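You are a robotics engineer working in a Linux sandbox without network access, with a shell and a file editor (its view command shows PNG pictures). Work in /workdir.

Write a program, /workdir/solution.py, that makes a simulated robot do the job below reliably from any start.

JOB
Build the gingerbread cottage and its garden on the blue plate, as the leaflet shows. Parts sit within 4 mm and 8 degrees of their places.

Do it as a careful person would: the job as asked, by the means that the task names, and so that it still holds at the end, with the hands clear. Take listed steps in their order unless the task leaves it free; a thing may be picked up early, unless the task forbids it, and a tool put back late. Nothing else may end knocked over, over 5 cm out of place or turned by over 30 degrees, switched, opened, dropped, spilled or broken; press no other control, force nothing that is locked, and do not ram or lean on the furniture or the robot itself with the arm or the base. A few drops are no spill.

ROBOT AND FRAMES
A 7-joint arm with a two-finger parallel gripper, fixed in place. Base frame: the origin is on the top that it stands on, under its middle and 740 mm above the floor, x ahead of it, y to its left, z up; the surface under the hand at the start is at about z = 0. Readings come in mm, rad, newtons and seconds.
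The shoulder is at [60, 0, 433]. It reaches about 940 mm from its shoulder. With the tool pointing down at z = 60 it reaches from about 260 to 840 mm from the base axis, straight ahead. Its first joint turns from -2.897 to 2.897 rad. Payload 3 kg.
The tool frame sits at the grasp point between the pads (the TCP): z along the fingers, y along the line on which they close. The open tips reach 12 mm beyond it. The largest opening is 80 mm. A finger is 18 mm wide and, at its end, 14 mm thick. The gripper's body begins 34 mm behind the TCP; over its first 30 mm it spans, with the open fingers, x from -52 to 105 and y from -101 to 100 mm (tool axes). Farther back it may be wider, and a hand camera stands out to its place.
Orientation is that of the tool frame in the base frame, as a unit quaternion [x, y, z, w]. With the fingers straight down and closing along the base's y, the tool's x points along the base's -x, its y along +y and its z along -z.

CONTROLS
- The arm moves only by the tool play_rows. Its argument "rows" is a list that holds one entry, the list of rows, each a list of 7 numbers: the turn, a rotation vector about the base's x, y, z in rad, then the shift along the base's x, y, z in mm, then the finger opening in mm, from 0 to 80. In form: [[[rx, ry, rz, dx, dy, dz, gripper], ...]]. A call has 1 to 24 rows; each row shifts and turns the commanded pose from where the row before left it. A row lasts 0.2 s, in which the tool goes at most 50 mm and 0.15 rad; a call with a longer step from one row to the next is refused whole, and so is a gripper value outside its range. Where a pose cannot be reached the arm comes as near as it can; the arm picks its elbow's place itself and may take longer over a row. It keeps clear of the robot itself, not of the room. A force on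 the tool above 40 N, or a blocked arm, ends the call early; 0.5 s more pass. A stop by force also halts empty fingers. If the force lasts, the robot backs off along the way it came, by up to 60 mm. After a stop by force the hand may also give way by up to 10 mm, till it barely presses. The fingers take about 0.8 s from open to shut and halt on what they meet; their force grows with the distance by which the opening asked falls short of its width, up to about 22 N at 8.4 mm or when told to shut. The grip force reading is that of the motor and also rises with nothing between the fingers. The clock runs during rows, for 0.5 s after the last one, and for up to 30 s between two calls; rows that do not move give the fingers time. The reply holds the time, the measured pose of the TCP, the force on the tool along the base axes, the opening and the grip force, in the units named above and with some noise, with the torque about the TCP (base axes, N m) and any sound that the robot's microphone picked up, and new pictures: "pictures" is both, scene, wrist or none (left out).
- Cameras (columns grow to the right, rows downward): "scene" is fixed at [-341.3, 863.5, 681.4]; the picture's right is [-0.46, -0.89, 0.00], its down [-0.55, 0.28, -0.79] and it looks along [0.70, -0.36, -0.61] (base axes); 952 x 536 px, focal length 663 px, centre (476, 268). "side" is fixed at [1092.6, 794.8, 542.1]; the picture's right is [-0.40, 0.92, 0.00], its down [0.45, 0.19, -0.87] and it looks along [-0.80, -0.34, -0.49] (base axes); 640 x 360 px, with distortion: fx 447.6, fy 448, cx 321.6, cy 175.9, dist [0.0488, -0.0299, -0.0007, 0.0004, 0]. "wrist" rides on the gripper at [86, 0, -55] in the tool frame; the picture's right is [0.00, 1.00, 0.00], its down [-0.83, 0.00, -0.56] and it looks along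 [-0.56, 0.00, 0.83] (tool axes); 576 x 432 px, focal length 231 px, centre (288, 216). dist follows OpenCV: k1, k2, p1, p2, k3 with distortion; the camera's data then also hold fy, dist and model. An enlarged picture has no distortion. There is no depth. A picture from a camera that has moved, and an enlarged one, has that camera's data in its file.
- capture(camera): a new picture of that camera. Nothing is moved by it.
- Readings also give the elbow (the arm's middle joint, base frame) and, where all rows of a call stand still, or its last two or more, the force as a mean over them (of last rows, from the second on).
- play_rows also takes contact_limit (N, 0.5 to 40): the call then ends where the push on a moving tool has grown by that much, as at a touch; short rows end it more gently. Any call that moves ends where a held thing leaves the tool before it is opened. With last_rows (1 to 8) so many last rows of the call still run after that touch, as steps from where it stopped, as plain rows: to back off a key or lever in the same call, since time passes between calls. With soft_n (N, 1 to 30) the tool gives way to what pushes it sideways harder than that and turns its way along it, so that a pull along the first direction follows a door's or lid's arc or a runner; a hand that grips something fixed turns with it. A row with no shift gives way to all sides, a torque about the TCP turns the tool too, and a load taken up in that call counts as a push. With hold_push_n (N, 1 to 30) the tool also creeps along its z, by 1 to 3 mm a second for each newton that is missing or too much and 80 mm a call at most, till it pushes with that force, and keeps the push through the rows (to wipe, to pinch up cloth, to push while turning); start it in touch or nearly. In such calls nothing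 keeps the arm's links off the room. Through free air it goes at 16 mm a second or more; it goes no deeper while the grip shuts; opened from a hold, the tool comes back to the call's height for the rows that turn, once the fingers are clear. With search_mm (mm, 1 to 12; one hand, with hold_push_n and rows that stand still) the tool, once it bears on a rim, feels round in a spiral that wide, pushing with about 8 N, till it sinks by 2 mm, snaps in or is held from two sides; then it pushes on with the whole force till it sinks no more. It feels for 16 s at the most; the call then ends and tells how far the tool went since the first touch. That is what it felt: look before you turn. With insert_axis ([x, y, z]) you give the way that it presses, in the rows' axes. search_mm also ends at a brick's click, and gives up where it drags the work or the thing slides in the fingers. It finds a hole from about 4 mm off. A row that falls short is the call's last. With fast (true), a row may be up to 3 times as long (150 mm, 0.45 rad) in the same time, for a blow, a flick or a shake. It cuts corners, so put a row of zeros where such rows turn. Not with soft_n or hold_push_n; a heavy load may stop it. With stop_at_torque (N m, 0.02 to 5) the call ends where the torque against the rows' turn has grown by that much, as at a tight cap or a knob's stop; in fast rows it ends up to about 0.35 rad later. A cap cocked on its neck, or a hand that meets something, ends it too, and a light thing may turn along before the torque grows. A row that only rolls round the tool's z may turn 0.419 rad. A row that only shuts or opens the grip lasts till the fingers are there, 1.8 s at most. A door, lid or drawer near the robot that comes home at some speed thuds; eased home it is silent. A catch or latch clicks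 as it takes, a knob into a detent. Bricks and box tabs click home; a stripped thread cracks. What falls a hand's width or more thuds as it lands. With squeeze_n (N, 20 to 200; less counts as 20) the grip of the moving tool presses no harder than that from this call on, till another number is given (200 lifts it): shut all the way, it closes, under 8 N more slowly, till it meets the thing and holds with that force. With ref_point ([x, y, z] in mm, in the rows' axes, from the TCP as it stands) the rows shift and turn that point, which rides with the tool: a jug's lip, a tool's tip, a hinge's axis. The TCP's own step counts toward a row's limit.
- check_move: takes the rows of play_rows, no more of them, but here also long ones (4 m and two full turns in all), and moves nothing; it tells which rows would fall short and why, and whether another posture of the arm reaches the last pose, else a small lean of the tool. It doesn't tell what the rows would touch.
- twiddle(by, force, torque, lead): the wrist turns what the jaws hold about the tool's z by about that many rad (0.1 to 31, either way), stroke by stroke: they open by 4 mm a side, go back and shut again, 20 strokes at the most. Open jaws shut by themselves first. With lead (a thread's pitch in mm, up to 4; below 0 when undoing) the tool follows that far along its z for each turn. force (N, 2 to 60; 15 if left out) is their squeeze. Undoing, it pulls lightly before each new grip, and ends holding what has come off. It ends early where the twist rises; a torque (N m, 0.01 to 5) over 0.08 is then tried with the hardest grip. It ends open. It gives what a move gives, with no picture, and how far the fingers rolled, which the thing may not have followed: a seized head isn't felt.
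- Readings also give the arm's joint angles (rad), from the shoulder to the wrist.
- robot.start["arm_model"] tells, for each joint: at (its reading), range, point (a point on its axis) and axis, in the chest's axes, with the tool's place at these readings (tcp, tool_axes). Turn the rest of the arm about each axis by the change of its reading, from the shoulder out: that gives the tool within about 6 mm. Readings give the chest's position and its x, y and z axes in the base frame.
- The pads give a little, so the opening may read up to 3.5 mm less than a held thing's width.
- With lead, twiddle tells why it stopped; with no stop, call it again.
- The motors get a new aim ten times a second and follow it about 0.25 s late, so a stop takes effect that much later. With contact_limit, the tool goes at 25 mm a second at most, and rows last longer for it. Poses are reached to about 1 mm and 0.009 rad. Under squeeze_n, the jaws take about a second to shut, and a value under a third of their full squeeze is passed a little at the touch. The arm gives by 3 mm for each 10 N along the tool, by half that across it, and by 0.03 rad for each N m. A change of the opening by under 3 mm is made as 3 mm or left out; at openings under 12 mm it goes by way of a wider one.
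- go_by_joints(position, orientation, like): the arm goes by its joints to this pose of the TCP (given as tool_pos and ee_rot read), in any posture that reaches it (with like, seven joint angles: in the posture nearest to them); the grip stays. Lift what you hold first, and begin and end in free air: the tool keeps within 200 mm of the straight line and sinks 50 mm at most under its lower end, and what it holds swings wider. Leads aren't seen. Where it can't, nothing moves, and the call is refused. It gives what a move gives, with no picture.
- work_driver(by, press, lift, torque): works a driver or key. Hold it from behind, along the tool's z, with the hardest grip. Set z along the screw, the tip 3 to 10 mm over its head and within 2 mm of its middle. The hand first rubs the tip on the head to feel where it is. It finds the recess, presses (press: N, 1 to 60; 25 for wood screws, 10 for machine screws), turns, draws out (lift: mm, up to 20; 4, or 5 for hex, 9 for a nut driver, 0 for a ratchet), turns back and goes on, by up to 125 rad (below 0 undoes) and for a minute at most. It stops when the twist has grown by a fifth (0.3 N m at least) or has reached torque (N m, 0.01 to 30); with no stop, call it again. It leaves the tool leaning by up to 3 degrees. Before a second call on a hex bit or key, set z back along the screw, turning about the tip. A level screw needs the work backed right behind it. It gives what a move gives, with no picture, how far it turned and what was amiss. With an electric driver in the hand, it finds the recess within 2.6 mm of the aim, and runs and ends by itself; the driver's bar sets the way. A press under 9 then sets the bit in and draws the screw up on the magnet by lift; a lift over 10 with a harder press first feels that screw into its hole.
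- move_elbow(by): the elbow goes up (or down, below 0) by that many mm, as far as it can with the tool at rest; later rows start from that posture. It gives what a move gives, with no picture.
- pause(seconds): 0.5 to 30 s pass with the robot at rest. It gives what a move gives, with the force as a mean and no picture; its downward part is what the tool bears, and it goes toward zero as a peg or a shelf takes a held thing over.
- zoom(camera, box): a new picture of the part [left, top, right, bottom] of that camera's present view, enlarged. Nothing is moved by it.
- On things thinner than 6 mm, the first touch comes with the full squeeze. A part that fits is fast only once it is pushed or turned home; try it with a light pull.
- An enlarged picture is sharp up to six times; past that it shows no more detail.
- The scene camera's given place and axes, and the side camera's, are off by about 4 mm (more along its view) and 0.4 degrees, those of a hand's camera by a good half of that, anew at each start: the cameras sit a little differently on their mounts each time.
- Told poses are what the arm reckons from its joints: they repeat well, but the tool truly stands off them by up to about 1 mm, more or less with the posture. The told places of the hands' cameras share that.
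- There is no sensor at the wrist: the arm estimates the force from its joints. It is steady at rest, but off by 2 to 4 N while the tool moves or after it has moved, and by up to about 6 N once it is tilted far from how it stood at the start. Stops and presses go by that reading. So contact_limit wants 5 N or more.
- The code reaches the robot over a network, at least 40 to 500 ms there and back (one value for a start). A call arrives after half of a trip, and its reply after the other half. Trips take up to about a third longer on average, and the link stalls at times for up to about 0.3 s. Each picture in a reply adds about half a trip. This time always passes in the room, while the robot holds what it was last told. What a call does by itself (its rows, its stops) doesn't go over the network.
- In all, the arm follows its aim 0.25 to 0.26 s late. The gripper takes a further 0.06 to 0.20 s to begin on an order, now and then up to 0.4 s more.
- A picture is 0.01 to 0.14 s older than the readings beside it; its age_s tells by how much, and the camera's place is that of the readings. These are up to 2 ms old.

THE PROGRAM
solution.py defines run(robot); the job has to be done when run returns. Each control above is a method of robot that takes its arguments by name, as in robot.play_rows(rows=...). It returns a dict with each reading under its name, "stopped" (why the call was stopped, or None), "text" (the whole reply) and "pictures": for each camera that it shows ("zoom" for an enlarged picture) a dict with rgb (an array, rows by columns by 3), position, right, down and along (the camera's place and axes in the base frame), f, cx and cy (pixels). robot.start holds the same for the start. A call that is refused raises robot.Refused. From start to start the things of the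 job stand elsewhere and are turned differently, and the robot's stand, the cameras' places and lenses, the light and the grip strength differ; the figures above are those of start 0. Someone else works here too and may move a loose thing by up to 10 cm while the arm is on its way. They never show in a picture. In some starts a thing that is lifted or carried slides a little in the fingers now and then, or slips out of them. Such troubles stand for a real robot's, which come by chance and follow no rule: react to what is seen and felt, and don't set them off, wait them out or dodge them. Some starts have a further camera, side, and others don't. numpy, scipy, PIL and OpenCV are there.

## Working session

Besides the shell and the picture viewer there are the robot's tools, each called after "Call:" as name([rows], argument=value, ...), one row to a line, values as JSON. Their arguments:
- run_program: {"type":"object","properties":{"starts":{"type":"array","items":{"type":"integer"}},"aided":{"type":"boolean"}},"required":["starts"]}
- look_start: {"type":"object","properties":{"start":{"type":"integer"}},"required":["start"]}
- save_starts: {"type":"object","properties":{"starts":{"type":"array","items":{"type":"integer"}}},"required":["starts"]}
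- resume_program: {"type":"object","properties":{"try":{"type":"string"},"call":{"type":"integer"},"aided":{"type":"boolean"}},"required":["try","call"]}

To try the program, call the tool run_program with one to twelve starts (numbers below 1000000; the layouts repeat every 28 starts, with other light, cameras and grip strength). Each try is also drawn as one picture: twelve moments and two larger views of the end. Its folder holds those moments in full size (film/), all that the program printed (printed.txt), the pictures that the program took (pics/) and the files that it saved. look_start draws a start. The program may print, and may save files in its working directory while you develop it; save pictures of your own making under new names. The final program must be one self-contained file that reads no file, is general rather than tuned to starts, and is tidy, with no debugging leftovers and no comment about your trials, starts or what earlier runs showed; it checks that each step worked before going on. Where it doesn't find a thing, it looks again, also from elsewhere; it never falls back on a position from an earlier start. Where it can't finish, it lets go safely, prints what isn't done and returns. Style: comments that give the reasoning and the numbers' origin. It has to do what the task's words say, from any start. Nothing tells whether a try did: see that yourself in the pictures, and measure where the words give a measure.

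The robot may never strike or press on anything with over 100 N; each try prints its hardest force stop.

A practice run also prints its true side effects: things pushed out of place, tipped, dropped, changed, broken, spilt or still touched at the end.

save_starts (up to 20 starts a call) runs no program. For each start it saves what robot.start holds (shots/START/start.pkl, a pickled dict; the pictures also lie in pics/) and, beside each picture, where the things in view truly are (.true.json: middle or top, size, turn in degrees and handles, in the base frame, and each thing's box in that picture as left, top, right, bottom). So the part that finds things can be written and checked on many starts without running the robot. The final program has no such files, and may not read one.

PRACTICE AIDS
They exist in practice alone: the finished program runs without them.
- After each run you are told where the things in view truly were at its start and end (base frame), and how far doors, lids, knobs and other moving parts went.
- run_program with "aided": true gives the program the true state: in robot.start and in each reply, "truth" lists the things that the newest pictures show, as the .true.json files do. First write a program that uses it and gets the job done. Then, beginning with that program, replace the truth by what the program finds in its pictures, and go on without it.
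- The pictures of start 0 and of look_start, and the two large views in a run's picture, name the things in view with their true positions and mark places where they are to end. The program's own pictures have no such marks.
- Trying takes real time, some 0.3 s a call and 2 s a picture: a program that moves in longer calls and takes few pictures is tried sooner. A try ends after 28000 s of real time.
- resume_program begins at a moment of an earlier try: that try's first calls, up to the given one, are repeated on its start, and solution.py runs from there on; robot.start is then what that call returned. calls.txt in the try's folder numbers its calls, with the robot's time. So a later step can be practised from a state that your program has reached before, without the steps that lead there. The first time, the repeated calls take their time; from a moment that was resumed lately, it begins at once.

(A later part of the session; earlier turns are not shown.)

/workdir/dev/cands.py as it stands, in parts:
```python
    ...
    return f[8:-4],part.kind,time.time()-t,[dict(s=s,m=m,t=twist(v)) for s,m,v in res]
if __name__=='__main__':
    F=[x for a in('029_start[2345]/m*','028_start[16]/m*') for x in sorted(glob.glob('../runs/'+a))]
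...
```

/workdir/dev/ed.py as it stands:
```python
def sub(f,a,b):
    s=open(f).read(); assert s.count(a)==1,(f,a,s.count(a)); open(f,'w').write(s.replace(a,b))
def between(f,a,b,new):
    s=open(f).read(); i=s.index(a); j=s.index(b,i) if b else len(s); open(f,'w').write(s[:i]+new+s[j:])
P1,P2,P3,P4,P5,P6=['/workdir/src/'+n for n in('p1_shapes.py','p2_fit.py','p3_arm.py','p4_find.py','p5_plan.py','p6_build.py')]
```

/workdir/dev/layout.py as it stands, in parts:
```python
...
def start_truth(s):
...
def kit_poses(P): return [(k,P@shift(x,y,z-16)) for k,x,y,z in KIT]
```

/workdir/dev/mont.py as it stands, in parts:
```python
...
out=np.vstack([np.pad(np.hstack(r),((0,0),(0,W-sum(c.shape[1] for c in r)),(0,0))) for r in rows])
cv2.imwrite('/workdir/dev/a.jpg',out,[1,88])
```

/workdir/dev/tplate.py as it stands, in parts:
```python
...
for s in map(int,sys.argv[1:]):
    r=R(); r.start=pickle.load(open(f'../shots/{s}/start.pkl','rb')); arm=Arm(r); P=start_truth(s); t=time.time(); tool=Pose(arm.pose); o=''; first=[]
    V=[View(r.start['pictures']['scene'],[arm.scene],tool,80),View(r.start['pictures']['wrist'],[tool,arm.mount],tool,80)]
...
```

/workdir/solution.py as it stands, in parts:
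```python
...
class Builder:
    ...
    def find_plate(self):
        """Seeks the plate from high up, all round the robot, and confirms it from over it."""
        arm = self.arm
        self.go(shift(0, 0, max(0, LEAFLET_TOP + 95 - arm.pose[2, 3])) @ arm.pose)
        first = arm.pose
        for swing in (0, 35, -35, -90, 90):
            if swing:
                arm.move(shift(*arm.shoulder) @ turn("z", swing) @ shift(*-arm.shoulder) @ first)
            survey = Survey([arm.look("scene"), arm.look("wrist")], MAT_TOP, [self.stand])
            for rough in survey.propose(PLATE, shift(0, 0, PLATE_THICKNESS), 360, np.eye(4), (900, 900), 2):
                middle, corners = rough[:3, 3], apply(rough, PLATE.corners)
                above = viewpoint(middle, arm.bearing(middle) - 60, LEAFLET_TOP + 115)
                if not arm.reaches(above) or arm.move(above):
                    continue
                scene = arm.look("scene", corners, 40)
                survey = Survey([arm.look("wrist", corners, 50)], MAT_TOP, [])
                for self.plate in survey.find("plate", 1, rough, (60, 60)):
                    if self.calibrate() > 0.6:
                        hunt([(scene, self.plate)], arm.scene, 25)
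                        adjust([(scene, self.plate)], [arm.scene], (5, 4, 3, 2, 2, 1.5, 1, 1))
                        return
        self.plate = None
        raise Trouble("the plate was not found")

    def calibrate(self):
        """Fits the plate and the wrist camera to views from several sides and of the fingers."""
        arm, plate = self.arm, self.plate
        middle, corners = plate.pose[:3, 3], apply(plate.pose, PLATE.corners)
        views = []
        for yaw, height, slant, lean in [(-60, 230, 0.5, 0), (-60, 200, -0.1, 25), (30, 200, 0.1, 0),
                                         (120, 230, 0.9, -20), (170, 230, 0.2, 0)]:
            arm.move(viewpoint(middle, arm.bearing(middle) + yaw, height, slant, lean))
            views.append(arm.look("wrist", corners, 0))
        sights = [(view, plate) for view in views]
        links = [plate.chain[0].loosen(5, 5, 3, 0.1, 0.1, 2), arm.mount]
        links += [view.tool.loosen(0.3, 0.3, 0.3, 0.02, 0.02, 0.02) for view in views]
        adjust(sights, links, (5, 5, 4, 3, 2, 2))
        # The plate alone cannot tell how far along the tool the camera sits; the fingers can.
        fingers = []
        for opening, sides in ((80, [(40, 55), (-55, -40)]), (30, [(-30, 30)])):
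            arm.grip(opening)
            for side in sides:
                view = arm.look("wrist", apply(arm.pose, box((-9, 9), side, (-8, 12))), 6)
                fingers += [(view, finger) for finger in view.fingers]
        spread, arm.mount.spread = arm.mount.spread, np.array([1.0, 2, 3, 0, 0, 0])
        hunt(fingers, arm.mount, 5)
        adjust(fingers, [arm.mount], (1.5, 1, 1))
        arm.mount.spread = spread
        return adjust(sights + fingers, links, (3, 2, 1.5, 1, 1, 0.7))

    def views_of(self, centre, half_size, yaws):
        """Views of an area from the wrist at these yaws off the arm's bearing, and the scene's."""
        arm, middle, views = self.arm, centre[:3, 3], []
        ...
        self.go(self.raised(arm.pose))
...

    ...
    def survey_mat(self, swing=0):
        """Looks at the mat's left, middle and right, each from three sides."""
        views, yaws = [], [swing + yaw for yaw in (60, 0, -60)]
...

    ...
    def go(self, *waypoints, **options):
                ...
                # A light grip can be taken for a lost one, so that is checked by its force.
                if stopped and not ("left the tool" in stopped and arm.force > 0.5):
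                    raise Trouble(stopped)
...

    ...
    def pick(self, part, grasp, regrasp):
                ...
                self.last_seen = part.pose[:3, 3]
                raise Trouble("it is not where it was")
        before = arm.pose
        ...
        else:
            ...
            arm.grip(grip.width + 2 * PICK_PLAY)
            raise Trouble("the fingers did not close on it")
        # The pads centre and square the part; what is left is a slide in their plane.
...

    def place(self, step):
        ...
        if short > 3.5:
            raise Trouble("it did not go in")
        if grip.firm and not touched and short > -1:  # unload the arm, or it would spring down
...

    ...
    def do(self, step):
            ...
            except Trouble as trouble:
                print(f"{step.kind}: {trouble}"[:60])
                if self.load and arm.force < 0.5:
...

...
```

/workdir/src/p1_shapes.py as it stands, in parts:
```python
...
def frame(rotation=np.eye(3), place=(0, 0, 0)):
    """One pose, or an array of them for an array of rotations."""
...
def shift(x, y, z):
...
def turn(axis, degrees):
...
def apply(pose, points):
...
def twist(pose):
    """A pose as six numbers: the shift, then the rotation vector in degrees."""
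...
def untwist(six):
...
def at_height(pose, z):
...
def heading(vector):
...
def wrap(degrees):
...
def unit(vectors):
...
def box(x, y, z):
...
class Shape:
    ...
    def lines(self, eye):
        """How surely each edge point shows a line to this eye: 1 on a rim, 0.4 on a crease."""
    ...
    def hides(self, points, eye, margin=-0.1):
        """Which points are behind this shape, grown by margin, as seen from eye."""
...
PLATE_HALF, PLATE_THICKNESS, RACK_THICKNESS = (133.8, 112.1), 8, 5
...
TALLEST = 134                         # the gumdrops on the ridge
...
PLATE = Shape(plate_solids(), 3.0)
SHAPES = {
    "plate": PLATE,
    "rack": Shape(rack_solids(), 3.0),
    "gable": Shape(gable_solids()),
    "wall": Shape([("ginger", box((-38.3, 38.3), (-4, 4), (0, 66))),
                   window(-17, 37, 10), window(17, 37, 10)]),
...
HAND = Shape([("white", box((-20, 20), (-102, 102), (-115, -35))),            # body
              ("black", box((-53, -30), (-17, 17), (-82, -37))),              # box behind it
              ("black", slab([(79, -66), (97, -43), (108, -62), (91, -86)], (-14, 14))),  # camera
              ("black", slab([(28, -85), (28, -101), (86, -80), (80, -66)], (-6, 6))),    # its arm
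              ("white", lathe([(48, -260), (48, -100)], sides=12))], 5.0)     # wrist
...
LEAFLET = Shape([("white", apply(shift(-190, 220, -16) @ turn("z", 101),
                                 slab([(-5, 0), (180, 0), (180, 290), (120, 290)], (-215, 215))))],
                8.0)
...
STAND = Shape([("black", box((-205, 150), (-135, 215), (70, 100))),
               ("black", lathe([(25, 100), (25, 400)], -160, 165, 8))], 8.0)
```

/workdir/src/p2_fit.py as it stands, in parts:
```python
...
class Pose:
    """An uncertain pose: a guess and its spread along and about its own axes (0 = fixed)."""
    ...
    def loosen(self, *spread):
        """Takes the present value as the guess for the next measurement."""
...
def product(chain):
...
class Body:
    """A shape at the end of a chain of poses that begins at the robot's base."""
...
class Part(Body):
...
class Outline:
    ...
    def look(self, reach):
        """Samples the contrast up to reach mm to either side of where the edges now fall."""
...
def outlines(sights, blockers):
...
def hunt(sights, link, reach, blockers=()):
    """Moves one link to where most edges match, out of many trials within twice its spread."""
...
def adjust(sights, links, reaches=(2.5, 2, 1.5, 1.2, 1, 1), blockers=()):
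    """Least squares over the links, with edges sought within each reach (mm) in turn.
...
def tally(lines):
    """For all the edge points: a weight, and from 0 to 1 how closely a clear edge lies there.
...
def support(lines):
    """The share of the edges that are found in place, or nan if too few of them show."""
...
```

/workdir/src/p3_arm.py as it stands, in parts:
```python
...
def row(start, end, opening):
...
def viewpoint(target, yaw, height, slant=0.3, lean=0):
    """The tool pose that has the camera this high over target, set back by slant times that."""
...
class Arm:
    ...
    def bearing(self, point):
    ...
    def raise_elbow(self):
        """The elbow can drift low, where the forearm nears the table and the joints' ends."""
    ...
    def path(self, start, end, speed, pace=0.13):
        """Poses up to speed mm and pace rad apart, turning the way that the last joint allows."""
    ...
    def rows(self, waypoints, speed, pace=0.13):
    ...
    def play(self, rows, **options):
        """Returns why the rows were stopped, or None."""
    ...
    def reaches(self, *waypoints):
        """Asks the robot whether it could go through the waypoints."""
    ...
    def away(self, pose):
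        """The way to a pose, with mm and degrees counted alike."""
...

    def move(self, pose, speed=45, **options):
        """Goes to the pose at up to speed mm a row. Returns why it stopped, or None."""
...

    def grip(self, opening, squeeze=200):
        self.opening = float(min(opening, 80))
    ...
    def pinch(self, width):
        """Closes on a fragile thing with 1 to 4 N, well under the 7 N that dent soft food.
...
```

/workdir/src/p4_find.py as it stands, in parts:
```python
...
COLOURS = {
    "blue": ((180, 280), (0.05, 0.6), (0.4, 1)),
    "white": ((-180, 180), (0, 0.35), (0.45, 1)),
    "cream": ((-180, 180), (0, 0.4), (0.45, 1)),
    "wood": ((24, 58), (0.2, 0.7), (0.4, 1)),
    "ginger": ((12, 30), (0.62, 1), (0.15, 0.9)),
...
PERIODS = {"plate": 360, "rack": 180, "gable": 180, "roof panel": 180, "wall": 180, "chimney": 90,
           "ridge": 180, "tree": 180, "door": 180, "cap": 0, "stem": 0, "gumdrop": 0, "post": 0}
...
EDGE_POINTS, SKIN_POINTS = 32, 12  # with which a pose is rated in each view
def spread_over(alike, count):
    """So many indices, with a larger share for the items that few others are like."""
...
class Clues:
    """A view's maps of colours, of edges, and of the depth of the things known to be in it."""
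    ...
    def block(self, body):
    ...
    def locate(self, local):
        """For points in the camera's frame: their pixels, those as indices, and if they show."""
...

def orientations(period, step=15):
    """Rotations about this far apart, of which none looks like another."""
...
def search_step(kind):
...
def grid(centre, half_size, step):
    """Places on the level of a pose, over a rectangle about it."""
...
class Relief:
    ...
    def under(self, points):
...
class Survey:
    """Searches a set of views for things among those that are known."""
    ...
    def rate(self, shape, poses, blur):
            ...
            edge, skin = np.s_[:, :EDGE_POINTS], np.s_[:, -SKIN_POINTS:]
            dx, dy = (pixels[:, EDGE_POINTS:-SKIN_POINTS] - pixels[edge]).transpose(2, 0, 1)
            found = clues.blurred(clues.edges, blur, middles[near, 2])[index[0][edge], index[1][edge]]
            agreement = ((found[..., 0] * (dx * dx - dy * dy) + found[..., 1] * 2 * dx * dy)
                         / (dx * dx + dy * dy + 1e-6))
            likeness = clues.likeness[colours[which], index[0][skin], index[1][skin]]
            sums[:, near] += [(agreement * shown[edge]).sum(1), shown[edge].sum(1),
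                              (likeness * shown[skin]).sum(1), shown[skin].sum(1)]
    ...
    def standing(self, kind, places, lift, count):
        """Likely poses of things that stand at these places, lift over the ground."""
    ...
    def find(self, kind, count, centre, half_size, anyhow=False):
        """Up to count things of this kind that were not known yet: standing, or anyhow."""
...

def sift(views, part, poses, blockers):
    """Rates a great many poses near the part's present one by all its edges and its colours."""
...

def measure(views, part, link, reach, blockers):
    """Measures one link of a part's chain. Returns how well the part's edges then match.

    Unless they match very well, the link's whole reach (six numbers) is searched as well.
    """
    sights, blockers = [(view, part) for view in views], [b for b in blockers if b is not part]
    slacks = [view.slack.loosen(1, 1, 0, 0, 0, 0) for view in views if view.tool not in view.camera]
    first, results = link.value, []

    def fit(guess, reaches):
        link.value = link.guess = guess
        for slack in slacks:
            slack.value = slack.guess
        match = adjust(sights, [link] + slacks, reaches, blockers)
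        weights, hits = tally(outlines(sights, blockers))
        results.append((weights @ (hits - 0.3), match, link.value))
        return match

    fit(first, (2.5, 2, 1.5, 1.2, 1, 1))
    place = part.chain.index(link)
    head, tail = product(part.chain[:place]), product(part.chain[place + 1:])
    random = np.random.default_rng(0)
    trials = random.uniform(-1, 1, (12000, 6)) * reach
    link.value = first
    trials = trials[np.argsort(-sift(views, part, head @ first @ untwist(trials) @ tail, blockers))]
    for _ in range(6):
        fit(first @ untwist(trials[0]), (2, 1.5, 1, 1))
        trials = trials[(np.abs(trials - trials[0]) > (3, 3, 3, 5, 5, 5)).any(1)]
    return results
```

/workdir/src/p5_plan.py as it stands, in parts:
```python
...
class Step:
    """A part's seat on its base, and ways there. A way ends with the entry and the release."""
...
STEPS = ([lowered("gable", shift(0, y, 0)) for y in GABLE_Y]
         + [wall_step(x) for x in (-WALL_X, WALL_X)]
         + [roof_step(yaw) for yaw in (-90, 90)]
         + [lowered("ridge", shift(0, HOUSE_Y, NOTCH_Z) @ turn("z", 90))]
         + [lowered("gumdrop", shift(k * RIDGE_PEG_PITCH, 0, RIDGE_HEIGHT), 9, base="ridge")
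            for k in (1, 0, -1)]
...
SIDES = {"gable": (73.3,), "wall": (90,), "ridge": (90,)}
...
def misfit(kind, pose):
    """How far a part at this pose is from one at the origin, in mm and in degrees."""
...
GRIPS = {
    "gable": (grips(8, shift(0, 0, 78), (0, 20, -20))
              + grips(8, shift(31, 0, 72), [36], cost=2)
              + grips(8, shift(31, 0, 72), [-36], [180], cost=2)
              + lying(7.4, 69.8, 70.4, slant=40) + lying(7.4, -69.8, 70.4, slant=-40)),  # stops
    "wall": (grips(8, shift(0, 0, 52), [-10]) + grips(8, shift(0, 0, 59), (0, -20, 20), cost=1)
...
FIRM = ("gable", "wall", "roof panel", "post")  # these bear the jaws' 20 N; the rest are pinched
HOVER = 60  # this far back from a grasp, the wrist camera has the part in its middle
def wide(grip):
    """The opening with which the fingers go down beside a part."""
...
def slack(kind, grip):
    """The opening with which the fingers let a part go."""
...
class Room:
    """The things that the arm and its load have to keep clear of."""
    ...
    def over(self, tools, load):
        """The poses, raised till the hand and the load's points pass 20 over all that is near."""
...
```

```bash
cd /workdir && python3 - <<'EOF'
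import sys; sys.path.insert(0,'/workdir/dev')
from ed import *
between(P4,"def measure(views, part, link, reach, blockers):",None,'''def measure(views, part, link, reach, blockers):
    """Measures one link of a part's chain. Returns the share of the part's edges that match.

    Unless they match very well, the link's whole reach (six numbers) is searched for a pose
    that is clearly better.
    """
    sights, blockers = [(view, part) for view in views], [b for b in blockers if b is not part]
    links, first = [link] + [view.slack for view in views], link.value
    place = part.chain.index(link)
    head, tail = product(part.chain[:place]) @ first, product(part.chain[place + 1:])

    def fit(guess, start):
        link.guess, link.value = guess, start
        for view in views:
            view.slack.value = view.slack.guess
        match = adjust(sights, links, blockers=blockers)
        weights, hits = tally(outlines(sights, blockers))
        return weights @ (hits - 0.3), match, [(each.guess, each.value) for each in links]

    def take(result):
        for each, (guess, value) in zip(links, result[2]):
            each.guess, each.value = guess, value
        return result[1]

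    near = fit(link.guess, first)
    if not near[1] < 0.85:
        return near[1]
    rate, random = sifter(views, part, blockers), np.random.default_rng(0)
    trials = random.uniform(-1, 1, (10000, 6)) * reach
    for size in (0.06, 0):
        trials = trials[np.argsort(-rate(head @ untwist(trials) @ tail))[:200]]
        trials = np.repeat(trials, 15, 0) + random.normal(0, size, (3000, 6)) * reach
    rivals = []
    while len(trials) and len(rivals) < 4:
        rivals.append(fit(*[first @ untwist(trials[0])] * 2))
        trials = trials[(np.abs(trials - trials[0]) > (3, 3, 3, 5, 5, 5)).any(1)]
    far = max(rivals, key=lambda result: result[0])
    return take(far if far[0] > 1.25 * max(near[0], 0) + 1.5 and far[1] > 0.6 else near)
''')
between(P4,"def sift(views, part, poses, blockers):","def measure(",'''def sifter(views, part, blockers):
    """A function that rates many poses near the part's present one by its edges and colours."""
    shape, sights = part.shape, []
    for view in views:
        clues, eye = Clues(view), apply(inv(part.pose), view.eye)
        for body in blockers:
            clues.block(body)
        edges = np.flatnonzero(shape.lines(eye))
        edges = edges[~shape.hides(shape.edge[edges], eye)]
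        edges = edges[spread_over(shape.direction[edges] == shape.direction[edges, None], 100)]
        skin = np.flatnonzero((shape.normal * unit(eye - shape.skin)).sum(1) > 0.2)
        skin = skin[::len(skin) // 30 + 1]
        points = [shape.edge[edges], shape.edge[edges] + shape.tangent[edges], shape.skin[skin]]
        colours = [list(COLOURS).index(colour) for colour in shape.skin_colour[skin]]
        blurred = clues.blurred(clues.edges, 0.7 + view.slack.spread[0] / 2, norm(eye))
        sights.append((clues, np.float32(np.vstack(points)), colours, blurred))

    def rate(poses):
        scores = np.zeros(len(poses))
        for clues, points, colours, blurred in sights:
            local = (clues.back @ poses).astype(np.float32)
            pixels, (lines, columns), shown = clues.locate(
                points @ local[:, :3, :3].transpose(0, 2, 1) + local[:, None, :3, 3])
            along = agreement(blurred[lines[:, :100], columns[:, :100]],
                              pixels[:, 100:200] - pixels[:, :100])
            unlike = 1 - clues.likeness[colours, lines[:, 200:], columns[:, 200:]]
            scores += (((np.sqrt(along.clip(0)) - 0.2) * shown[:, :100]).mean(1)
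                       - (unlike * shown[:, 200:]).mean(1) / 2)
        return scores

    return rate


''')
sub(P4,'''            dx, dy = (pixels[:, EDGE_POINTS:-SKIN_POINTS] - pixels[edge]).transpose(2, 0, 1)
            found = clues.blurred(clues.edges, blur, middles[near, 2])[index[0][edge], index[1][edge]]
            agreement = ((found[..., 0] * (dx * dx - dy * dy) + found[..., 1] * 2 * dx * dy)
                         / (dx * dx + dy * dy + 1e-6))
''','''            blurred = clues.blurred(clues.edges, blur, middles[near, 2])
            along = agreement(blurred[index[0][edge], index[1][edge]],
                              pixels[:, EDGE_POINTS:-SKIN_POINTS] - pixels[edge])
''')
sub(P4,"[(agreement * shown[edge])","[(along * shown[edge])")
sub(P4,'''def orientations(period''','''def agreement(edges, directions):
    """From -1 to 1, how clearly the edges found in a picture run in these directions."""
    dx, dy = directions[..., 0], directions[..., 1]
    return ((edges[..., 0] * (dx * dx - dy * dy) + edges[..., 1] * 2 * dx * dy)
            / (dx * dx + dy * dy + 1e-6))


def orientations(period''')
between(P3,"    def move(self, pose","    def grip(",'''    def move(self, *waypoints, speed=45, **options):
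        """Goes through the poses at up to speed mm a row. Returns why it stopped, or None."""
        rows, self.aim = self.rows(waypoints, speed), None
        for first in range(0, len(rows), 24):
            if self.play(rows[first:first + 24], **options):
                return self.stopped
        if self.away(waypoints[-1]) > 3:  # it may only be late
            self.play([[0.0] * 6 + [self.opening]] * 5)
        if self.away(waypoints[-1]) > 3 and not self.stopped:
            self.aim = waypoints[-1]
        return self.stopped

''')
EOF
cat > src/p6_build.py <<'EOF'


# ---------------------------------------------------------------------------------------------
# Keeping track of the things on the table.

MAT_TOP = 8            # over the table, which the task puts at about z = 0
MAT_HALF = (470, 250)  # the area about the plate in which parts are sought: the mat and more
LEAFLET_TOP = 285      # the leaflet stands behind the mat, and only the high views pass it
SEATED = (3.2, 6.5)    # the task's 4 mm and 8 degrees, less the error of measuring them


class Trouble(Exception):
    """Something did not go as it should."""


def loose_part(kind, pose):
    """A part whose first link has level axes, so that its height and tilt can be held fast."""
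    if not PERIODS[kind] and pose[2, 2] < 0.9:  # a round part is spun till its x is level
        pose = pose @ turn("z", heading(pose[2]) + 90)
    level = shift(*apply(pose, SHAPES[kind].middle))
    return Part(kind, Pose(level), Pose(inv(level) @ pose))


class Table:
    """Knows where the plate and the parts are, and moves the arm among them."""

    def __init__(self, robot):
        self.arm = Arm(robot)
        self.stand, self.plate = Body(STAND), Part("plate", Pose(np.eye(4)))
        self.loose, self.built = [], {}  # built parts are kept under their steps

    @property
    def things(self):
        return [self.stand, self.plate, *self.loose, *self.built.values()]

    @property
    def floor(self):
        return self.plate.pose[2, 3] - PLATE_THICKNESS

    def base(self, step):
        return next((part for part in self.built.values() if part.kind == step.base), self.plate)

    def room(self, without=None):
        bodies = [thing for thing in self.things if thing is not without]
        return Room(self.arm, bodies + [Body(LEAFLET, *self.plate.chain)], self.floor)

    def missing(self, kind):
        needed = 2 if kind == "rack" else sum(step.kind == kind for step in STEPS)
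        return needed - sum(part.kind == kind for part in self.things[2:])

    def raised(self, pose):
        """This pose, or one over it at which the hand passes over any part."""
        points = apply(pose, np.vstack([HAND.corners, box((-9, 9), (-55, 55), [12])]))
        return shift(0, 0, max(0, self.plate.pose[2, 3] + TALLEST + 15 - points[:, 2].min())) @ pose

    def go(self, *waypoints, **options):
        arm = self.arm
        if arm.away(waypoints[-1]) > 0.3 and arm.move(*waypoints, **options):
            raise Trouble(arm.stopped)
        if arm.away(waypoints[-1]) > 4:
            raise Trouble("the arm fell short")

    def find_plate(self):
        """Seeks the plate from high up, all round the robot, and confirms it from over it."""
        arm = self.arm
        self.go(at_height(arm.pose, max(arm.pose[2, 3], LEAFLET_TOP + 95)))
        first, places = arm.pose, grid(np.eye(4), (900, 900), search_step("plate"))
        for swing in (0, 35, -35, -90, 90):
            if swing:
                arm.move(shift(*arm.shoulder) @ turn("z", swing) @ shift(*-arm.shoulder) @ first)
            survey = Survey([arm.look("scene"), arm.look("wrist")], MAT_TOP, [self.stand])
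            for rough in survey.standing("plate", places, 0, 2):
                middle, corners = rough[:3, 3], apply(rough, PLATE.corners)
                above = viewpoint(middle, arm.bearing(middle) - 60, LEAFLET_TOP + 115)
                if not arm.reaches(above) or arm.move(above):
                    continue
                scene = arm.look("scene", corners, 40)
                survey = Survey([arm.look("wrist", corners, 50)], MAT_TOP, [])
                for plate in survey.find("plate", 1, rough, (60, 60)):
                    self.plate.chain[0].value = plate.pose
                    if self.calibrate() > 0.6:
                        sights = [(scene, self.plate)]
                        hunt(sights, arm.scene, 25)
                        adjust(sights, [arm.scene], (5, 4, 3, 2, 2, 1.5, 1, 1))
                        return
        raise Trouble("the plate was not found")

    def calibrate(self):
        """Fits the plate and the wrist camera to views from several sides and of the fingers."""
        arm, plate = self.arm, self.plate
        middle, corners = plate.pose[:3, 3], apply(plate.pose, PLATE.corners)
        views = []
        for yaw, *station in [(-60, 230, 0.5, 0), (-60, 200, -0.1, 25), (30, 200, 0.1, 0),
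                              (120, 230, 0.9, -20), (170, 230, 0.2, 0)]:
            arm.move(viewpoint(middle, arm.bearing(middle) + yaw, *station))
            views.append(arm.look("wrist", corners, 0))
        sights = [(view, plate) for view in views]
        links = [plate.chain[0].loosen(5, 5, 3, 0.1, 0.1, 2), arm.mount]
        links += [view.tool.loosen(0.3, 0.3, 0.3, 0.02, 0.02, 0.02) for view in views]
        adjust(sights, links, (5, 5, 4, 3, 2, 2))
        # The plate alone cannot tell how far along the tool the camera sits; the fingers can.
        fingers = []
        for opening, sides in ((80, [(40, 55), (-55, -40)]), (30, [(-30, 30)])):
            arm.grip(opening)
            for side in sides:
                view = arm.look("wrist", apply(arm.pose, box((-9, 9), side, (-8, 12))), 6)
                fingers += [(view, finger) for finger in view.fingers]
        spread, arm.mount.spread = arm.mount.spread, np.array([1.0, 2, 3, 0, 0, 0])
        hunt(fingers, arm.mount, 5)
        adjust(fingers, [arm.mount], (1.5, 1, 1))
        arm.mount.spread = spread
        match = adjust(sights + fingers, links, (3, 2, 1.5, 1, 1, 0.7))
        # From now on the plate may seem to move only by the arm's own error.
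        plate.chain[0].loosen(1, 1, 0.5, 0.05, 0.05, 0.3)
        return match

    def views_of(self, centre, half_size, yaws):
        """Views of an area from the wrist at these yaws off the arm's bearing, and the scene's."""
        arm, middle, views = self.arm, centre[:3, 3], []
        area = apply(centre, box(*np.outer(half_size, (-1, 1)), (0, 40)))
        self.go(self.raised(arm.pose))
        for yaw in yaws:
            poses = [viewpoint(middle, arm.bearing(middle) + yaw, 320, slant)
                     for slant in (0.45, 0.1, 0.8)]
            pose = next((pose for pose in poses if arm.reaches(pose)), None)
            if pose is not None and not arm.move(pose):
                views.append(arm.look("wrist", area, 0))
        return views + [arm.look("scene", area, 30)]

    def file(self, kind, pose):
        """Notes a measured part as built if it sits in an open seat, and else as loose."""
        for step in STEPS:
            base = self.base(step)
            if step.kind == kind and step not in self.built and base.kind == step.base:
                on_base = inv(base.pose) @ pose
                if np.less(misfit(kind, inv(step.seat) @ on_base), SEATED).all():
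                    self.built[step] = Part(kind, *base.chain, Pose(on_base))
                    return
        self.loose.append(loose_part(kind, pose))

    def forget(self, part):
        self.loose = [other for other in self.loose if other is not part]
        self.built = {step: other for step, other in self.built.items() if other is not part}

    def review(self, views):
        """Measures the known parts that the views show well, and drops those that have gone."""
        for part in self.things[2:]:
            sights = [(view, part) for view in views[:-1]]
            if len(outlines(sights, self.things)) > 1 and not support(outlines(sights, self.things)) > 0.5:
                self.forget(part)

    def seek(self, views, centre, half_size, anyhow):
        """Adds the missing parts that the views show, large ones first, and then the racks."""
        survey = Survey(views, self.floor, self.things)
        for kind in sorted(GRIPS, key=lambda kind: -SHAPES[kind].radius) + ["rack"]:
            if self.missing(kind):
                for part in survey.find(kind, self.missing(kind), centre, half_size,
                                        anyhow and kind != "rack"):
                    self.file(kind, part.pose)

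    def survey_mat(self, swing=0, anyhow=False):
        """Looks at the mat's left, middle and right, each from three sides."""
        views, yaws = [], [swing + yaw for yaw in (60, 0, -60)]
        for x in (-280, 0, 280):
            views += self.views_of(self.plate.pose @ shift(x, -25, 0), (150, 165), yaws)
            yaws.reverse()
        self.seek(views, self.plate.pose, MAT_HALF, anyhow)
        # The parts stand far apart and at several heights, which fixes the scene camera well.
        sights = [(view, thing) for view in views for thing in self.things[1:]
                  if self.arm.scene in view.camera]
        adjust(sights, [self.arm.scene], (3, 2, 1.5, 1, 1), self.things)

    def survey_spot(self, place):
        """Looks again where something has gone wrong."""
        centre = shift(*place[:2], self.floor)
        views = self.views_of(centre, (130, 130), (-50, 10, 70))
        self.review(views)
        self.seek(views, centre, (150, 150), anyhow=True)


# ---------------------------------------------------------------------------------------------
# Building.

class Load:
    """A held part: its grip, and its slide in the fingers since the grasp."""

    def __init__(self, kind, grip, slide):
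        self.kind, self.grip = kind, grip
        self.slide = Pose(slide, (2, 0.3, 2, 1, 3, 1))  # the pads leave it free in their plane

    def part(self, tool):
        return Part(self.kind, tool, self.slide, Pose(inv(self.grip.pose)))

    @property
    def grasp(self):
        """The tool's pose in the part's frame."""
        return self.grip.pose @ inv(self.slide.value)


class Builder(Table):
    def __init__(self, robot):
        super().__init__(robot)
        self.load = None
        self.trail = []   # the poses by which the hand came down among the things
        self.spot = None  # where the last thing was done

    def holds(self):
        return self.arm.force > 0.5 and self.arm.width > self.load.grip.width - 3.5

    def go(self, *waypoints, **options):
        for _ in range(4):
            try:
                return super().go(*waypoints, **options)
            except Trouble as trouble:
                # A light grip can be taken for a lost one, and then the move goes on.
                if not ("left the tool" in str(trouble) and self.load and self.holds()):
                    raise
                waypoints = waypoints[np.argmin([self.arm.away(pose) for pose in waypoints]):]
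        raise Trouble("the grip is unsure")

    def go_in(self, pose, speed):
        """Goes on among the things, ready to stop at a touch."""
        self.trail.append(self.arm.pose)
        self.go(pose, speed=speed, contact_limit=10)

    def go_back(self):
        while self.trail:
            self.arm.move(self.trail.pop(), speed=15)

    # -- Choosing -------------------------------------------------------------------------------

    def rests(self, kind, tilt, room):
        """Steps that stand a part on a free spot of the mat, turned by tilt about its y."""
        shape, random = SHAPES[kind], np.random.default_rng(len(self.built))
        turned = turn("y", tilt) @ shift(*-shape.middle)
        turned = shift(0, 0, -PLATE_THICKNESS - apply(turned, shape.corners)[:, 2].min()) @ turned
        for x, y, yaw in random.uniform((-390, -165, 0), (390, 135, 360), (400, 3)):
            rest = shift(x, y, 0) @ turn("z", yaw) @ turned
            if room.relief.under(apply(self.plate.pose @ rest, shape.edge)).max() <= self.floor:
                yield Step(kind, rest, [[shift(0, 0, 15) @ rest, rest]])

    def plans(self, part, goal, room, grasps):
        """The ways to take the part to the goal, best first, as grip, grasp and route."""
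        rated, base = [], self.base(goal).pose
        for grip, picks in grasps:
            routes = room.routes(goal, base, grip.pose, slack(part.kind, grip)) if picks else []
            for (pick_cost, grasp), (route_cost, route) in itertools.product(picks, routes):
                # All else being equal, a short turn is better.
                spin = abs(wrap(heading((part.pose @ grasp)[:, 1])
                                - heading((base @ route[0] @ grip.pose)[:, 1])))
                rated.append((grip.cost + pick_cost + route_cost + spin / 300, grip, grasp, route))
        return [plan[1:] for plan in sorted(rated, key=lambda plan: plan[0])]

    def goals(self, part, step, room):
        """Where the part could go from here: its seat, or else rests that bring it nearer."""
        yield step
        for tilt in (0, *SIDES.get(part.kind, ())):
            for rest in itertools.islice(self.rests(part.kind, tilt, room), 60):
                yield rest

    def choose(self, step):
        """A part, a goal and a plan that the robot confirms it can carry out."""
        arm, parts = self.arm, [part for part in self.loose if part.kind == step.kind]
        # One that has fallen on the plate comes first, and else the one nearest to the robot.
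        parts.sort(key=lambda part: norm((part.pose[:3, 3] - arm.shoulder)[:2])
                   * (np.abs((inv(self.plate.pose) @ part.pose)[:2, 3]) > PLATE_HALF).any())
        for part in parts:
            room = self.room(without=part)
            grasps = [(grip, room.grasps(part, grip)) for grip in GRIPS[part.kind]]
            for goal in self.goals(part, step, room):
                plans = self.plans(part, goal, room, grasps)
                for grip, grasp, route in plans[:4] + plans[4::len(plans) // 10 + 1]:
                    pick = part.pose @ grasp
                    hover = pick @ shift(0, 0, -HOVER)
                    tools = [self.base(goal).pose @ pose @ grip.pose for pose in route]
                    high = [shift(0, 0, 90) @ tool for tool in (pick, tools[0])]
                    if arm.reaches(self.raised(hover), hover, pick, *high, tools[0], tools[-1]):
                        return part, grip, grasp, goal, route
        raise Trouble("none can be reached" if parts else "none was found")

    # -- Picking and placing --------------------------------------------------------------------

    def measure_loose(self, part):
        """Measures a loose part from where the hand is. Returns how well it matched."""
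        view = self.arm.look("wrist", apply(part.pose, part.shape.corners), 14)
        spin = 3 * bool(PERIODS[part.kind] or part.pose[2, 2] < 0.9)
        link = part.chain[0].loosen(4, 4, 0.4, 0.2, 0.2, spin)
        return measure([view], part, link, (8, 8, 0, 0, 0, 2 * spin), self.things)

    def pick(self, part, grip, grasp):
        arm, self.spot = self.arm, part.pose[:3, 3]
        arm.opening = wide(grip)
        self.go(self.raised(arm.pose))
        self.go(self.raised(part.pose @ grasp @ shift(0, 0, -HOVER)))
        arm.raise_elbow()
        self.trail.append(arm.pose)
        self.go(part.pose @ grasp @ shift(0, 0, -HOVER))
        # The part is measured at each stage, as it can be moved till the last moment.
        for back, speed in ((25, 15), (0, 5), (None, 0)):
            if not self.measure_loose(part) > 0.5:
                self.forget(part)
                raise Trouble("it is not where it was")
            if speed:
                self.go_in(part.pose @ grasp @ shift(0, 0, -back), speed)
        # The pads centre and square the part; what is left is a slide in their plane.
        slide = twist(inv(arm.pose) @ part.pose @ grasp) * (bool(PERIODS[part.kind]), 0, 1, 0, 1, 0)
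        if part.kind in FIRM:
            arm.grip(0, squeeze=20)
        else:
            arm.pinch(grip.width)
        if arm.force < 1 or not grip.width - 3.5 < arm.width < grip.width + 3:
            arm.grip(wide(grip))
            raise Trouble("the fingers did not close on it")
        self.forget(part)
        self.load, self.trail = Load(part.kind, grip, untwist(slide)), []
        self.go(shift(0, 0, 20) @ arm.pose, speed=10)

    def measure_site(self, goal, part=None):
        """Measures the goal's base, and the given or else the held part. Returns its match."""
        arm, base = self.arm, self.base(goal)
        corners = apply((part or self.load.part(Pose(arm.pose))).pose, SHAPES[goal.kind].corners)
        site = np.vstack([corners, apply(base.pose @ goal.seat, box((-30, 30), (-30, 30), [0]))])
        wide_view, close = arm.look("wrist", site, 25), arm.look("wrist", corners, 10)
        scene = arm.look("scene", site, 20)
        close.camera[0] = close.tool = wide_view.tool  # the hand has not moved between them
        body = part or self.load.part(close.tool)
        links = [self.plate.chain[0], scene.slack.loosen(1.5, 1.5, 0, 0, 0, 0)]
        if base is not self.plate:
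            links.append(base.chain[-1].loosen(0.5, 0.5, 0.3, 0.3, 0.2, 0.3))
        sights = [(view, thing) for view in (wide_view, scene) for thing in {self.plate, base}]
        self.site_match = adjust(sights, links, blockers=self.things + [body])
        scene.slack.loosen(*np.hypot(scene.slack.doubt[:2], 0.7), 0, 0, 0, 0)
        if part:
            spin = min(PERIODS[part.kind], 2)
            return measure([close, scene], part, part.chain[-1].loosen(1.5, 1.5, 1.5, 2, 2, spin),
                           (5, 5, 8, 8, 8, 3 * spin), self.things)
        return measure([close, scene], body, self.load.slide, (12, 0, 22, 0, 20, 0), self.things)

    def carry(self, end):
        """Takes the load to over a tool pose, low enough that a slip would do it little harm."""
        arm, load = self.arm, self.load
        points = apply(inv(load.grasp), SHAPES[load.kind].edge)
        self.go(*self.room().over([arm.pose] + arm.path(arm.pose, end, 20), points), speed=25)

    def place(self, goal, route):
        """Takes the held part along the route, lets it go and measures where it is."""
        arm, load, base = self.arm, self.load, self.base(goal)
        self.carry(base.pose @ route[0] @ load.grasp)
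        self.spot = (base.pose @ goal.seat)[:3, 3]
        for pose in route[:-1]:
            self.measure_site(goal)
            self.go_in(base.pose @ pose @ load.grasp, speed=10)
        self.measure_site(goal)
        entry, release = (base.pose @ pose @ load.grasp for pose in route[-2:])
        if norm((entry - arm.pose)[:2, 3]) > 1.5:
            self.go(entry)
        self.trail.append(entry)
        firm = load.kind in FIRM
        touched = arm.move(shift(0, 0, -2 * firm) @ release, speed=2.5, contact_limit=10)
        short = arm.pose[2, 3] - release[2, 3]
        if firm and not touched and short > -1:  # unload the arm, or it would spring down
            arm.play([[0, 0, 0, 0, 0, float(short + 1.5), arm.opening]])
        self.measure_site(goal)
        pose = load.part(Pose(arm.pose)).pose
        if not self.holds() or (pose - base.pose @ route[-1])[2, 3] > 3.5:
            raise Trouble("it did not go in")
        self.let_go()
        self.go(arm.pose @ shift(0, 0, -45), speed=12)
        part = Part(load.kind, *base.chain, Pose(goal.seat))
        if self.measure_site(goal, part) < 0.5:
            raise Trouble("it is not where it was put")
        self.file(part.kind, part.pose)

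    def let_go(self):
        self.arm.grip(slack(self.load.kind, self.load.grip))
        self.load, self.trail = None, []

    def put_aside(self):
        """Stands the held part on the mat, so that it can be taken anew."""
        load, room = self.load, self.room()
        for tilt in (0, *SIDES.get(load.kind, ()), 90):
            for rest in self.rests(load.kind, tilt, room):
                for _, route in room.routes(rest, self.plate.pose, load.grasp, slack(load.kind, load.grip)):
                    tools = [self.plate.pose @ pose @ load.grasp for pose in route]
                    if self.arm.reaches(shift(0, 0, 90) @ tools[0], tools[-1]):
                        return self.place(rest, route)
        raise Trouble("there is no room for it")

    def advance(self, step):
        """Takes one part to the step's seat, or to a rest from which that can be done."""
        part, grip, grasp, goal, route = self.choose(step)
        self.pick(part, grip, grasp)
        for _ in range(3):
            try:
                return self.place(goal, route)
            except Trouble as trouble:
                if not (self.load and self.holds()):
                    raise
                self.report(step, trouble)
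                self.go_back()
        self.put_aside()

    def recover(self, step):
        """Frees the hand, and looks for whatever is no longer where it was thought to be."""
        arm = self.arm
        if self.load and self.holds():
            self.go_back()
            return self.put_aside()
        if self.load:
            self.spot, trail = arm.pose[:3, 3], self.trail
            self.let_go()
            self.trail = trail
        self.go_back()
        if self.spot is not None:
            self.survey_spot(self.spot)
        self.spot = None
        if self.missing(step.kind):
            self.survey_mat(25, anyhow=True)

    def report(self, step, trouble):
        print(f"{step.kind}: {trouble}"[:70])

    def do(self, step):
        for _ in range(8):
            if step in self.built:
                return
            try:
                self.advance(step)
            except Trouble as trouble:
                self.report(step, trouble)
                self.recover(step)
        raise Trouble("gave up")
EOF
cat dev/logs.py dev/layout.py dev/data.py | head -70
```

```text
import sys,pickle,glob,os
src=''.join(open(f).read() for f in sorted(glob.glob('/workdir/src/p[1-9]*.py')))
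exec(src,globals())
from layout import true_plate,kit_poses,KIT
def mkview(l,mount,scene,spread=(0,)*6):
    tool=Pose(l['tool'],spread)
    v=View(dict(rgb=l['rgb'],f=l['f'],cx=l['c'][0],cy=l['c'][1]),[tool,mount] if l['cam']=='wrist' else [scene],tool,l['width']); v.rgb=l['rgb'].astype(np.float32); v.tag=l['tag']
    return v
def draw(v,bodies,blockers=(),k=1):
    im=cv2.resize(v.rgb[...,::-1].clip(0,255).astype(np.uint8),None,fx=k,fy=k,interpolation=cv2.INTER_LINEAR)
    for b in bodies:
        o=Outline(v,b,blockers)
        if len(o.chosen):
            for p in v.project(apply(b.pose,b.shape.edge[o.chosen]))[0]*k: im[int(p[1]),int(p[0])]=(0,255,0)
    return im
np.set_printoptions(suppress=True,linewidth=200,precision=2)
import sys; sys.path.insert(0,'/workdir/src')
from p1_shapes import *
import json,pickle
KIT=[('gable',-235,45,13),('gable',-235,95,13),('wall',-235,-5,13),('wall',-235,-55,13),('roof panel',235,45,13),('roof panel',235,95,13),('ridge',0,-160,8),
 ('gumdrop',170,-135,8),('gumdrop',225,-135,8),('gumdrop',280,-135,8),('chimney',360,85,8),('door',235,-55,13),('tree',201,-5,13),('tree',269,-5,13),
 ('post',-340,-135,8),('post',-285,-135,8),('post',-230,-135,8),('post',-175,-135,8),('stem',360,-25,8),('cap',-360,-25,8)]
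def true_plate(things):
    by=lambda n:[np.array(t['centre'][:2]) for t in things if n in t['name']]
    src=[];dst=[]
    for n,k in[('plate',[(0,0)]),('gable',[(-235,70)]),('wall',[(-235,-30)]),('panel',[(235,70)]),('ridge',[(0,-160)]),('gumdrop',[(225,-135)]),('chimney',[(360,85)]),('door',[(235,-55)]),('tree',[(235,-5)]),('post',[(-340,-135)])]:
        src+=k; dst.append(np.mean(by(n),0))
    src=np.array(src,float);dst=np.array(dst); a=(src-src.mean(0))@[1,1j]; b=(dst-dst.mean(0))@[1,1j]
    yaw=np.degrees(np.angle((b*a.conj()).sum())); T=turn('z',yaw); T[:2,3]=dst.mean(0)-T[:2,:2]@src.mean(0); T[2,3]=16
    return T
def start_truth(s):
    th={}
    for c in('scene','wrist','side'):
        for x in json.load(open(f'/workdir/shots/{s}/pics/000_{c}.true.json'))['things']: th[(x['name'],tuple(x['centre']))]=x
    return true_plate(list(th.values()))
def kit_poses(P): return [(k,P@shift(x,y,z-16)) for k,x,y,z in KIT]
from logs import *
from layout import start_truth
STARTS=(0,1,3,6,8,9,10,12,20,22,25,26)
def load(s):
    """calibrated views of a start (cached)"""
    d=pickle.load(open(f'../runs/008_start{s}/log.pkl','rb')); L=d['log']; P=start_truth(s)
    mount=Pose(MOUNT,(2,2,3,.3,.3,.3)); scene=Pose(d['scene'],(4,4,8,.4,.4,.4)); plate=Body(PLATE,Pose(P,(5,5,3,.1,.1,2)))
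    V=[mkview(l,mount,scene) for l in L]; f=f'calib{s}.pkl'
    if os.path.exists(f): mount.value,scene.value,plate.chain[0].value=pickle.load(open(f,'rb'))
    else:
        adjust([(v,plate) for v in V if v.tag=='cal'],[plate.chain[0],mount],(5,5,4,3,2,2,1,1,.7))
        S=[(v,plate) for v in V if v.tag=='scplate']; hunt(S,scene,20); adjust(S,[scene],(5,4,3,2,2,1.5,1,1))
        pickle.dump((mount.value,scene.value,plate.pose),open(f,'wb'))
    return V,plate,[Part(k,Pose(p)) for k,p in kit_poses(plate.pose)]
```

```bash
cd /workdir && python3 - <<'EOF'
import sys; sys.path.insert(0,'/workdir/dev')
from ed import *
sub(P6,"        close.camera[0] = close.tool = wide_view.tool  # the hand has not moved between them\n","")
EOF
cat > dev/tplan.py <<'EOF'
from logs import *
from layout import start_truth
import time
from multiprocessing import Pool
class R: pass
def make(s):
    r=R(); r.start=pickle.load(open(f'../shots/{s}/start.pkl','rb')); b=Builder(r); P=start_truth(s); b.arm.reaches=lambda *a:True
    b.plate.chain[0].value=P; b.loose=[loose_part(k,p) for k,p in kit_poses(P)]+[loose_part('rack',P@shift(x,20,-8)) for x in(-235,235)]
    return b
def job(s):
    b=make(s); out=[]
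    for n,st in enumerate(STEPS):
        t=time.time()
        try: part,grip,grasp,goal,route=b.choose(st)
        except Trouble as e: out.append((n,'NONE')); part=[p for p in b.loose if p.kind==st.kind][0]; goal=None
        if goal:
            room=b.room(part); gi=[g is grip for g in GRIPS[st.kind]].index(True)
            gap=min(room.gap(b.base(goal).pose@p@grip.pose,slack(st.kind,grip)) for p in route)
            out.append((n,'g%d%s %.0f/%.0f'%(gi,'' if goal is st else 'REST',room.gap(part.pose@grasp,wide(grip)),gap),time.time()-t))
        b.forget(part); b.file(st.kind,b.base(st).pose@st.seat)
    return out
if __name__=='__main__':
    with Pool(2) as p: O=p.map(job,range(28),1)
    from collections import Counter
    for n,st in enumerate(STEPS): print(n,st.kind,dict(Counter(o[n][1] for o in O)),'%.1fs'%max(o[n][-1] for o in O if len(o[n])>2))
EOF
cd dev && OMP_NUM_THREADS=1 python3 tplan.py
```

```text
0 gable {'g0 8/8': 28} 0.2s
1 gable {'g0 8/8': 28} 0.2s
2 wall {'g0 8/4': 28} 0.2s
3 wall {'g0 8/4': 28} 0.2s
4 roof panel {'g0 8/8': 27, 'g3 3/8': 1} 0.3s
5 roof panel {'g0 8/4': 28} 0.2s
6 ridge {'g0 8/2': 28} 0.1s
7 gumdrop {'g0 5/7': 28} 0.6s
8 gumdrop {'g0 5/7': 28} 0.6s
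9 gumdrop {'g0 5/7': 28} 0.6s
10 chimney {'g0 8/7': 27, 'g2 8/6': 1} 0.2s
11 door {'g0 8/3': 28} 0.1s
12 tree {'g2 8/8': 17, 'g0 8/7': 11} 0.2s
13 tree {'g0 8/7': 28} 0.2s
14 post {'g0 8/7': 28} 1.5s
15 post {'g0 8/5': 19, 'g1 8/7': 9} 1.4s
16 post {'g1 8/7': 28} 1.3s
17 post {'g1 8/8': 28} 1.5s
18 stem {'g0 5/8': 28} 1.2s
19 cap {'g2 5/8': 28} 1.2s
```

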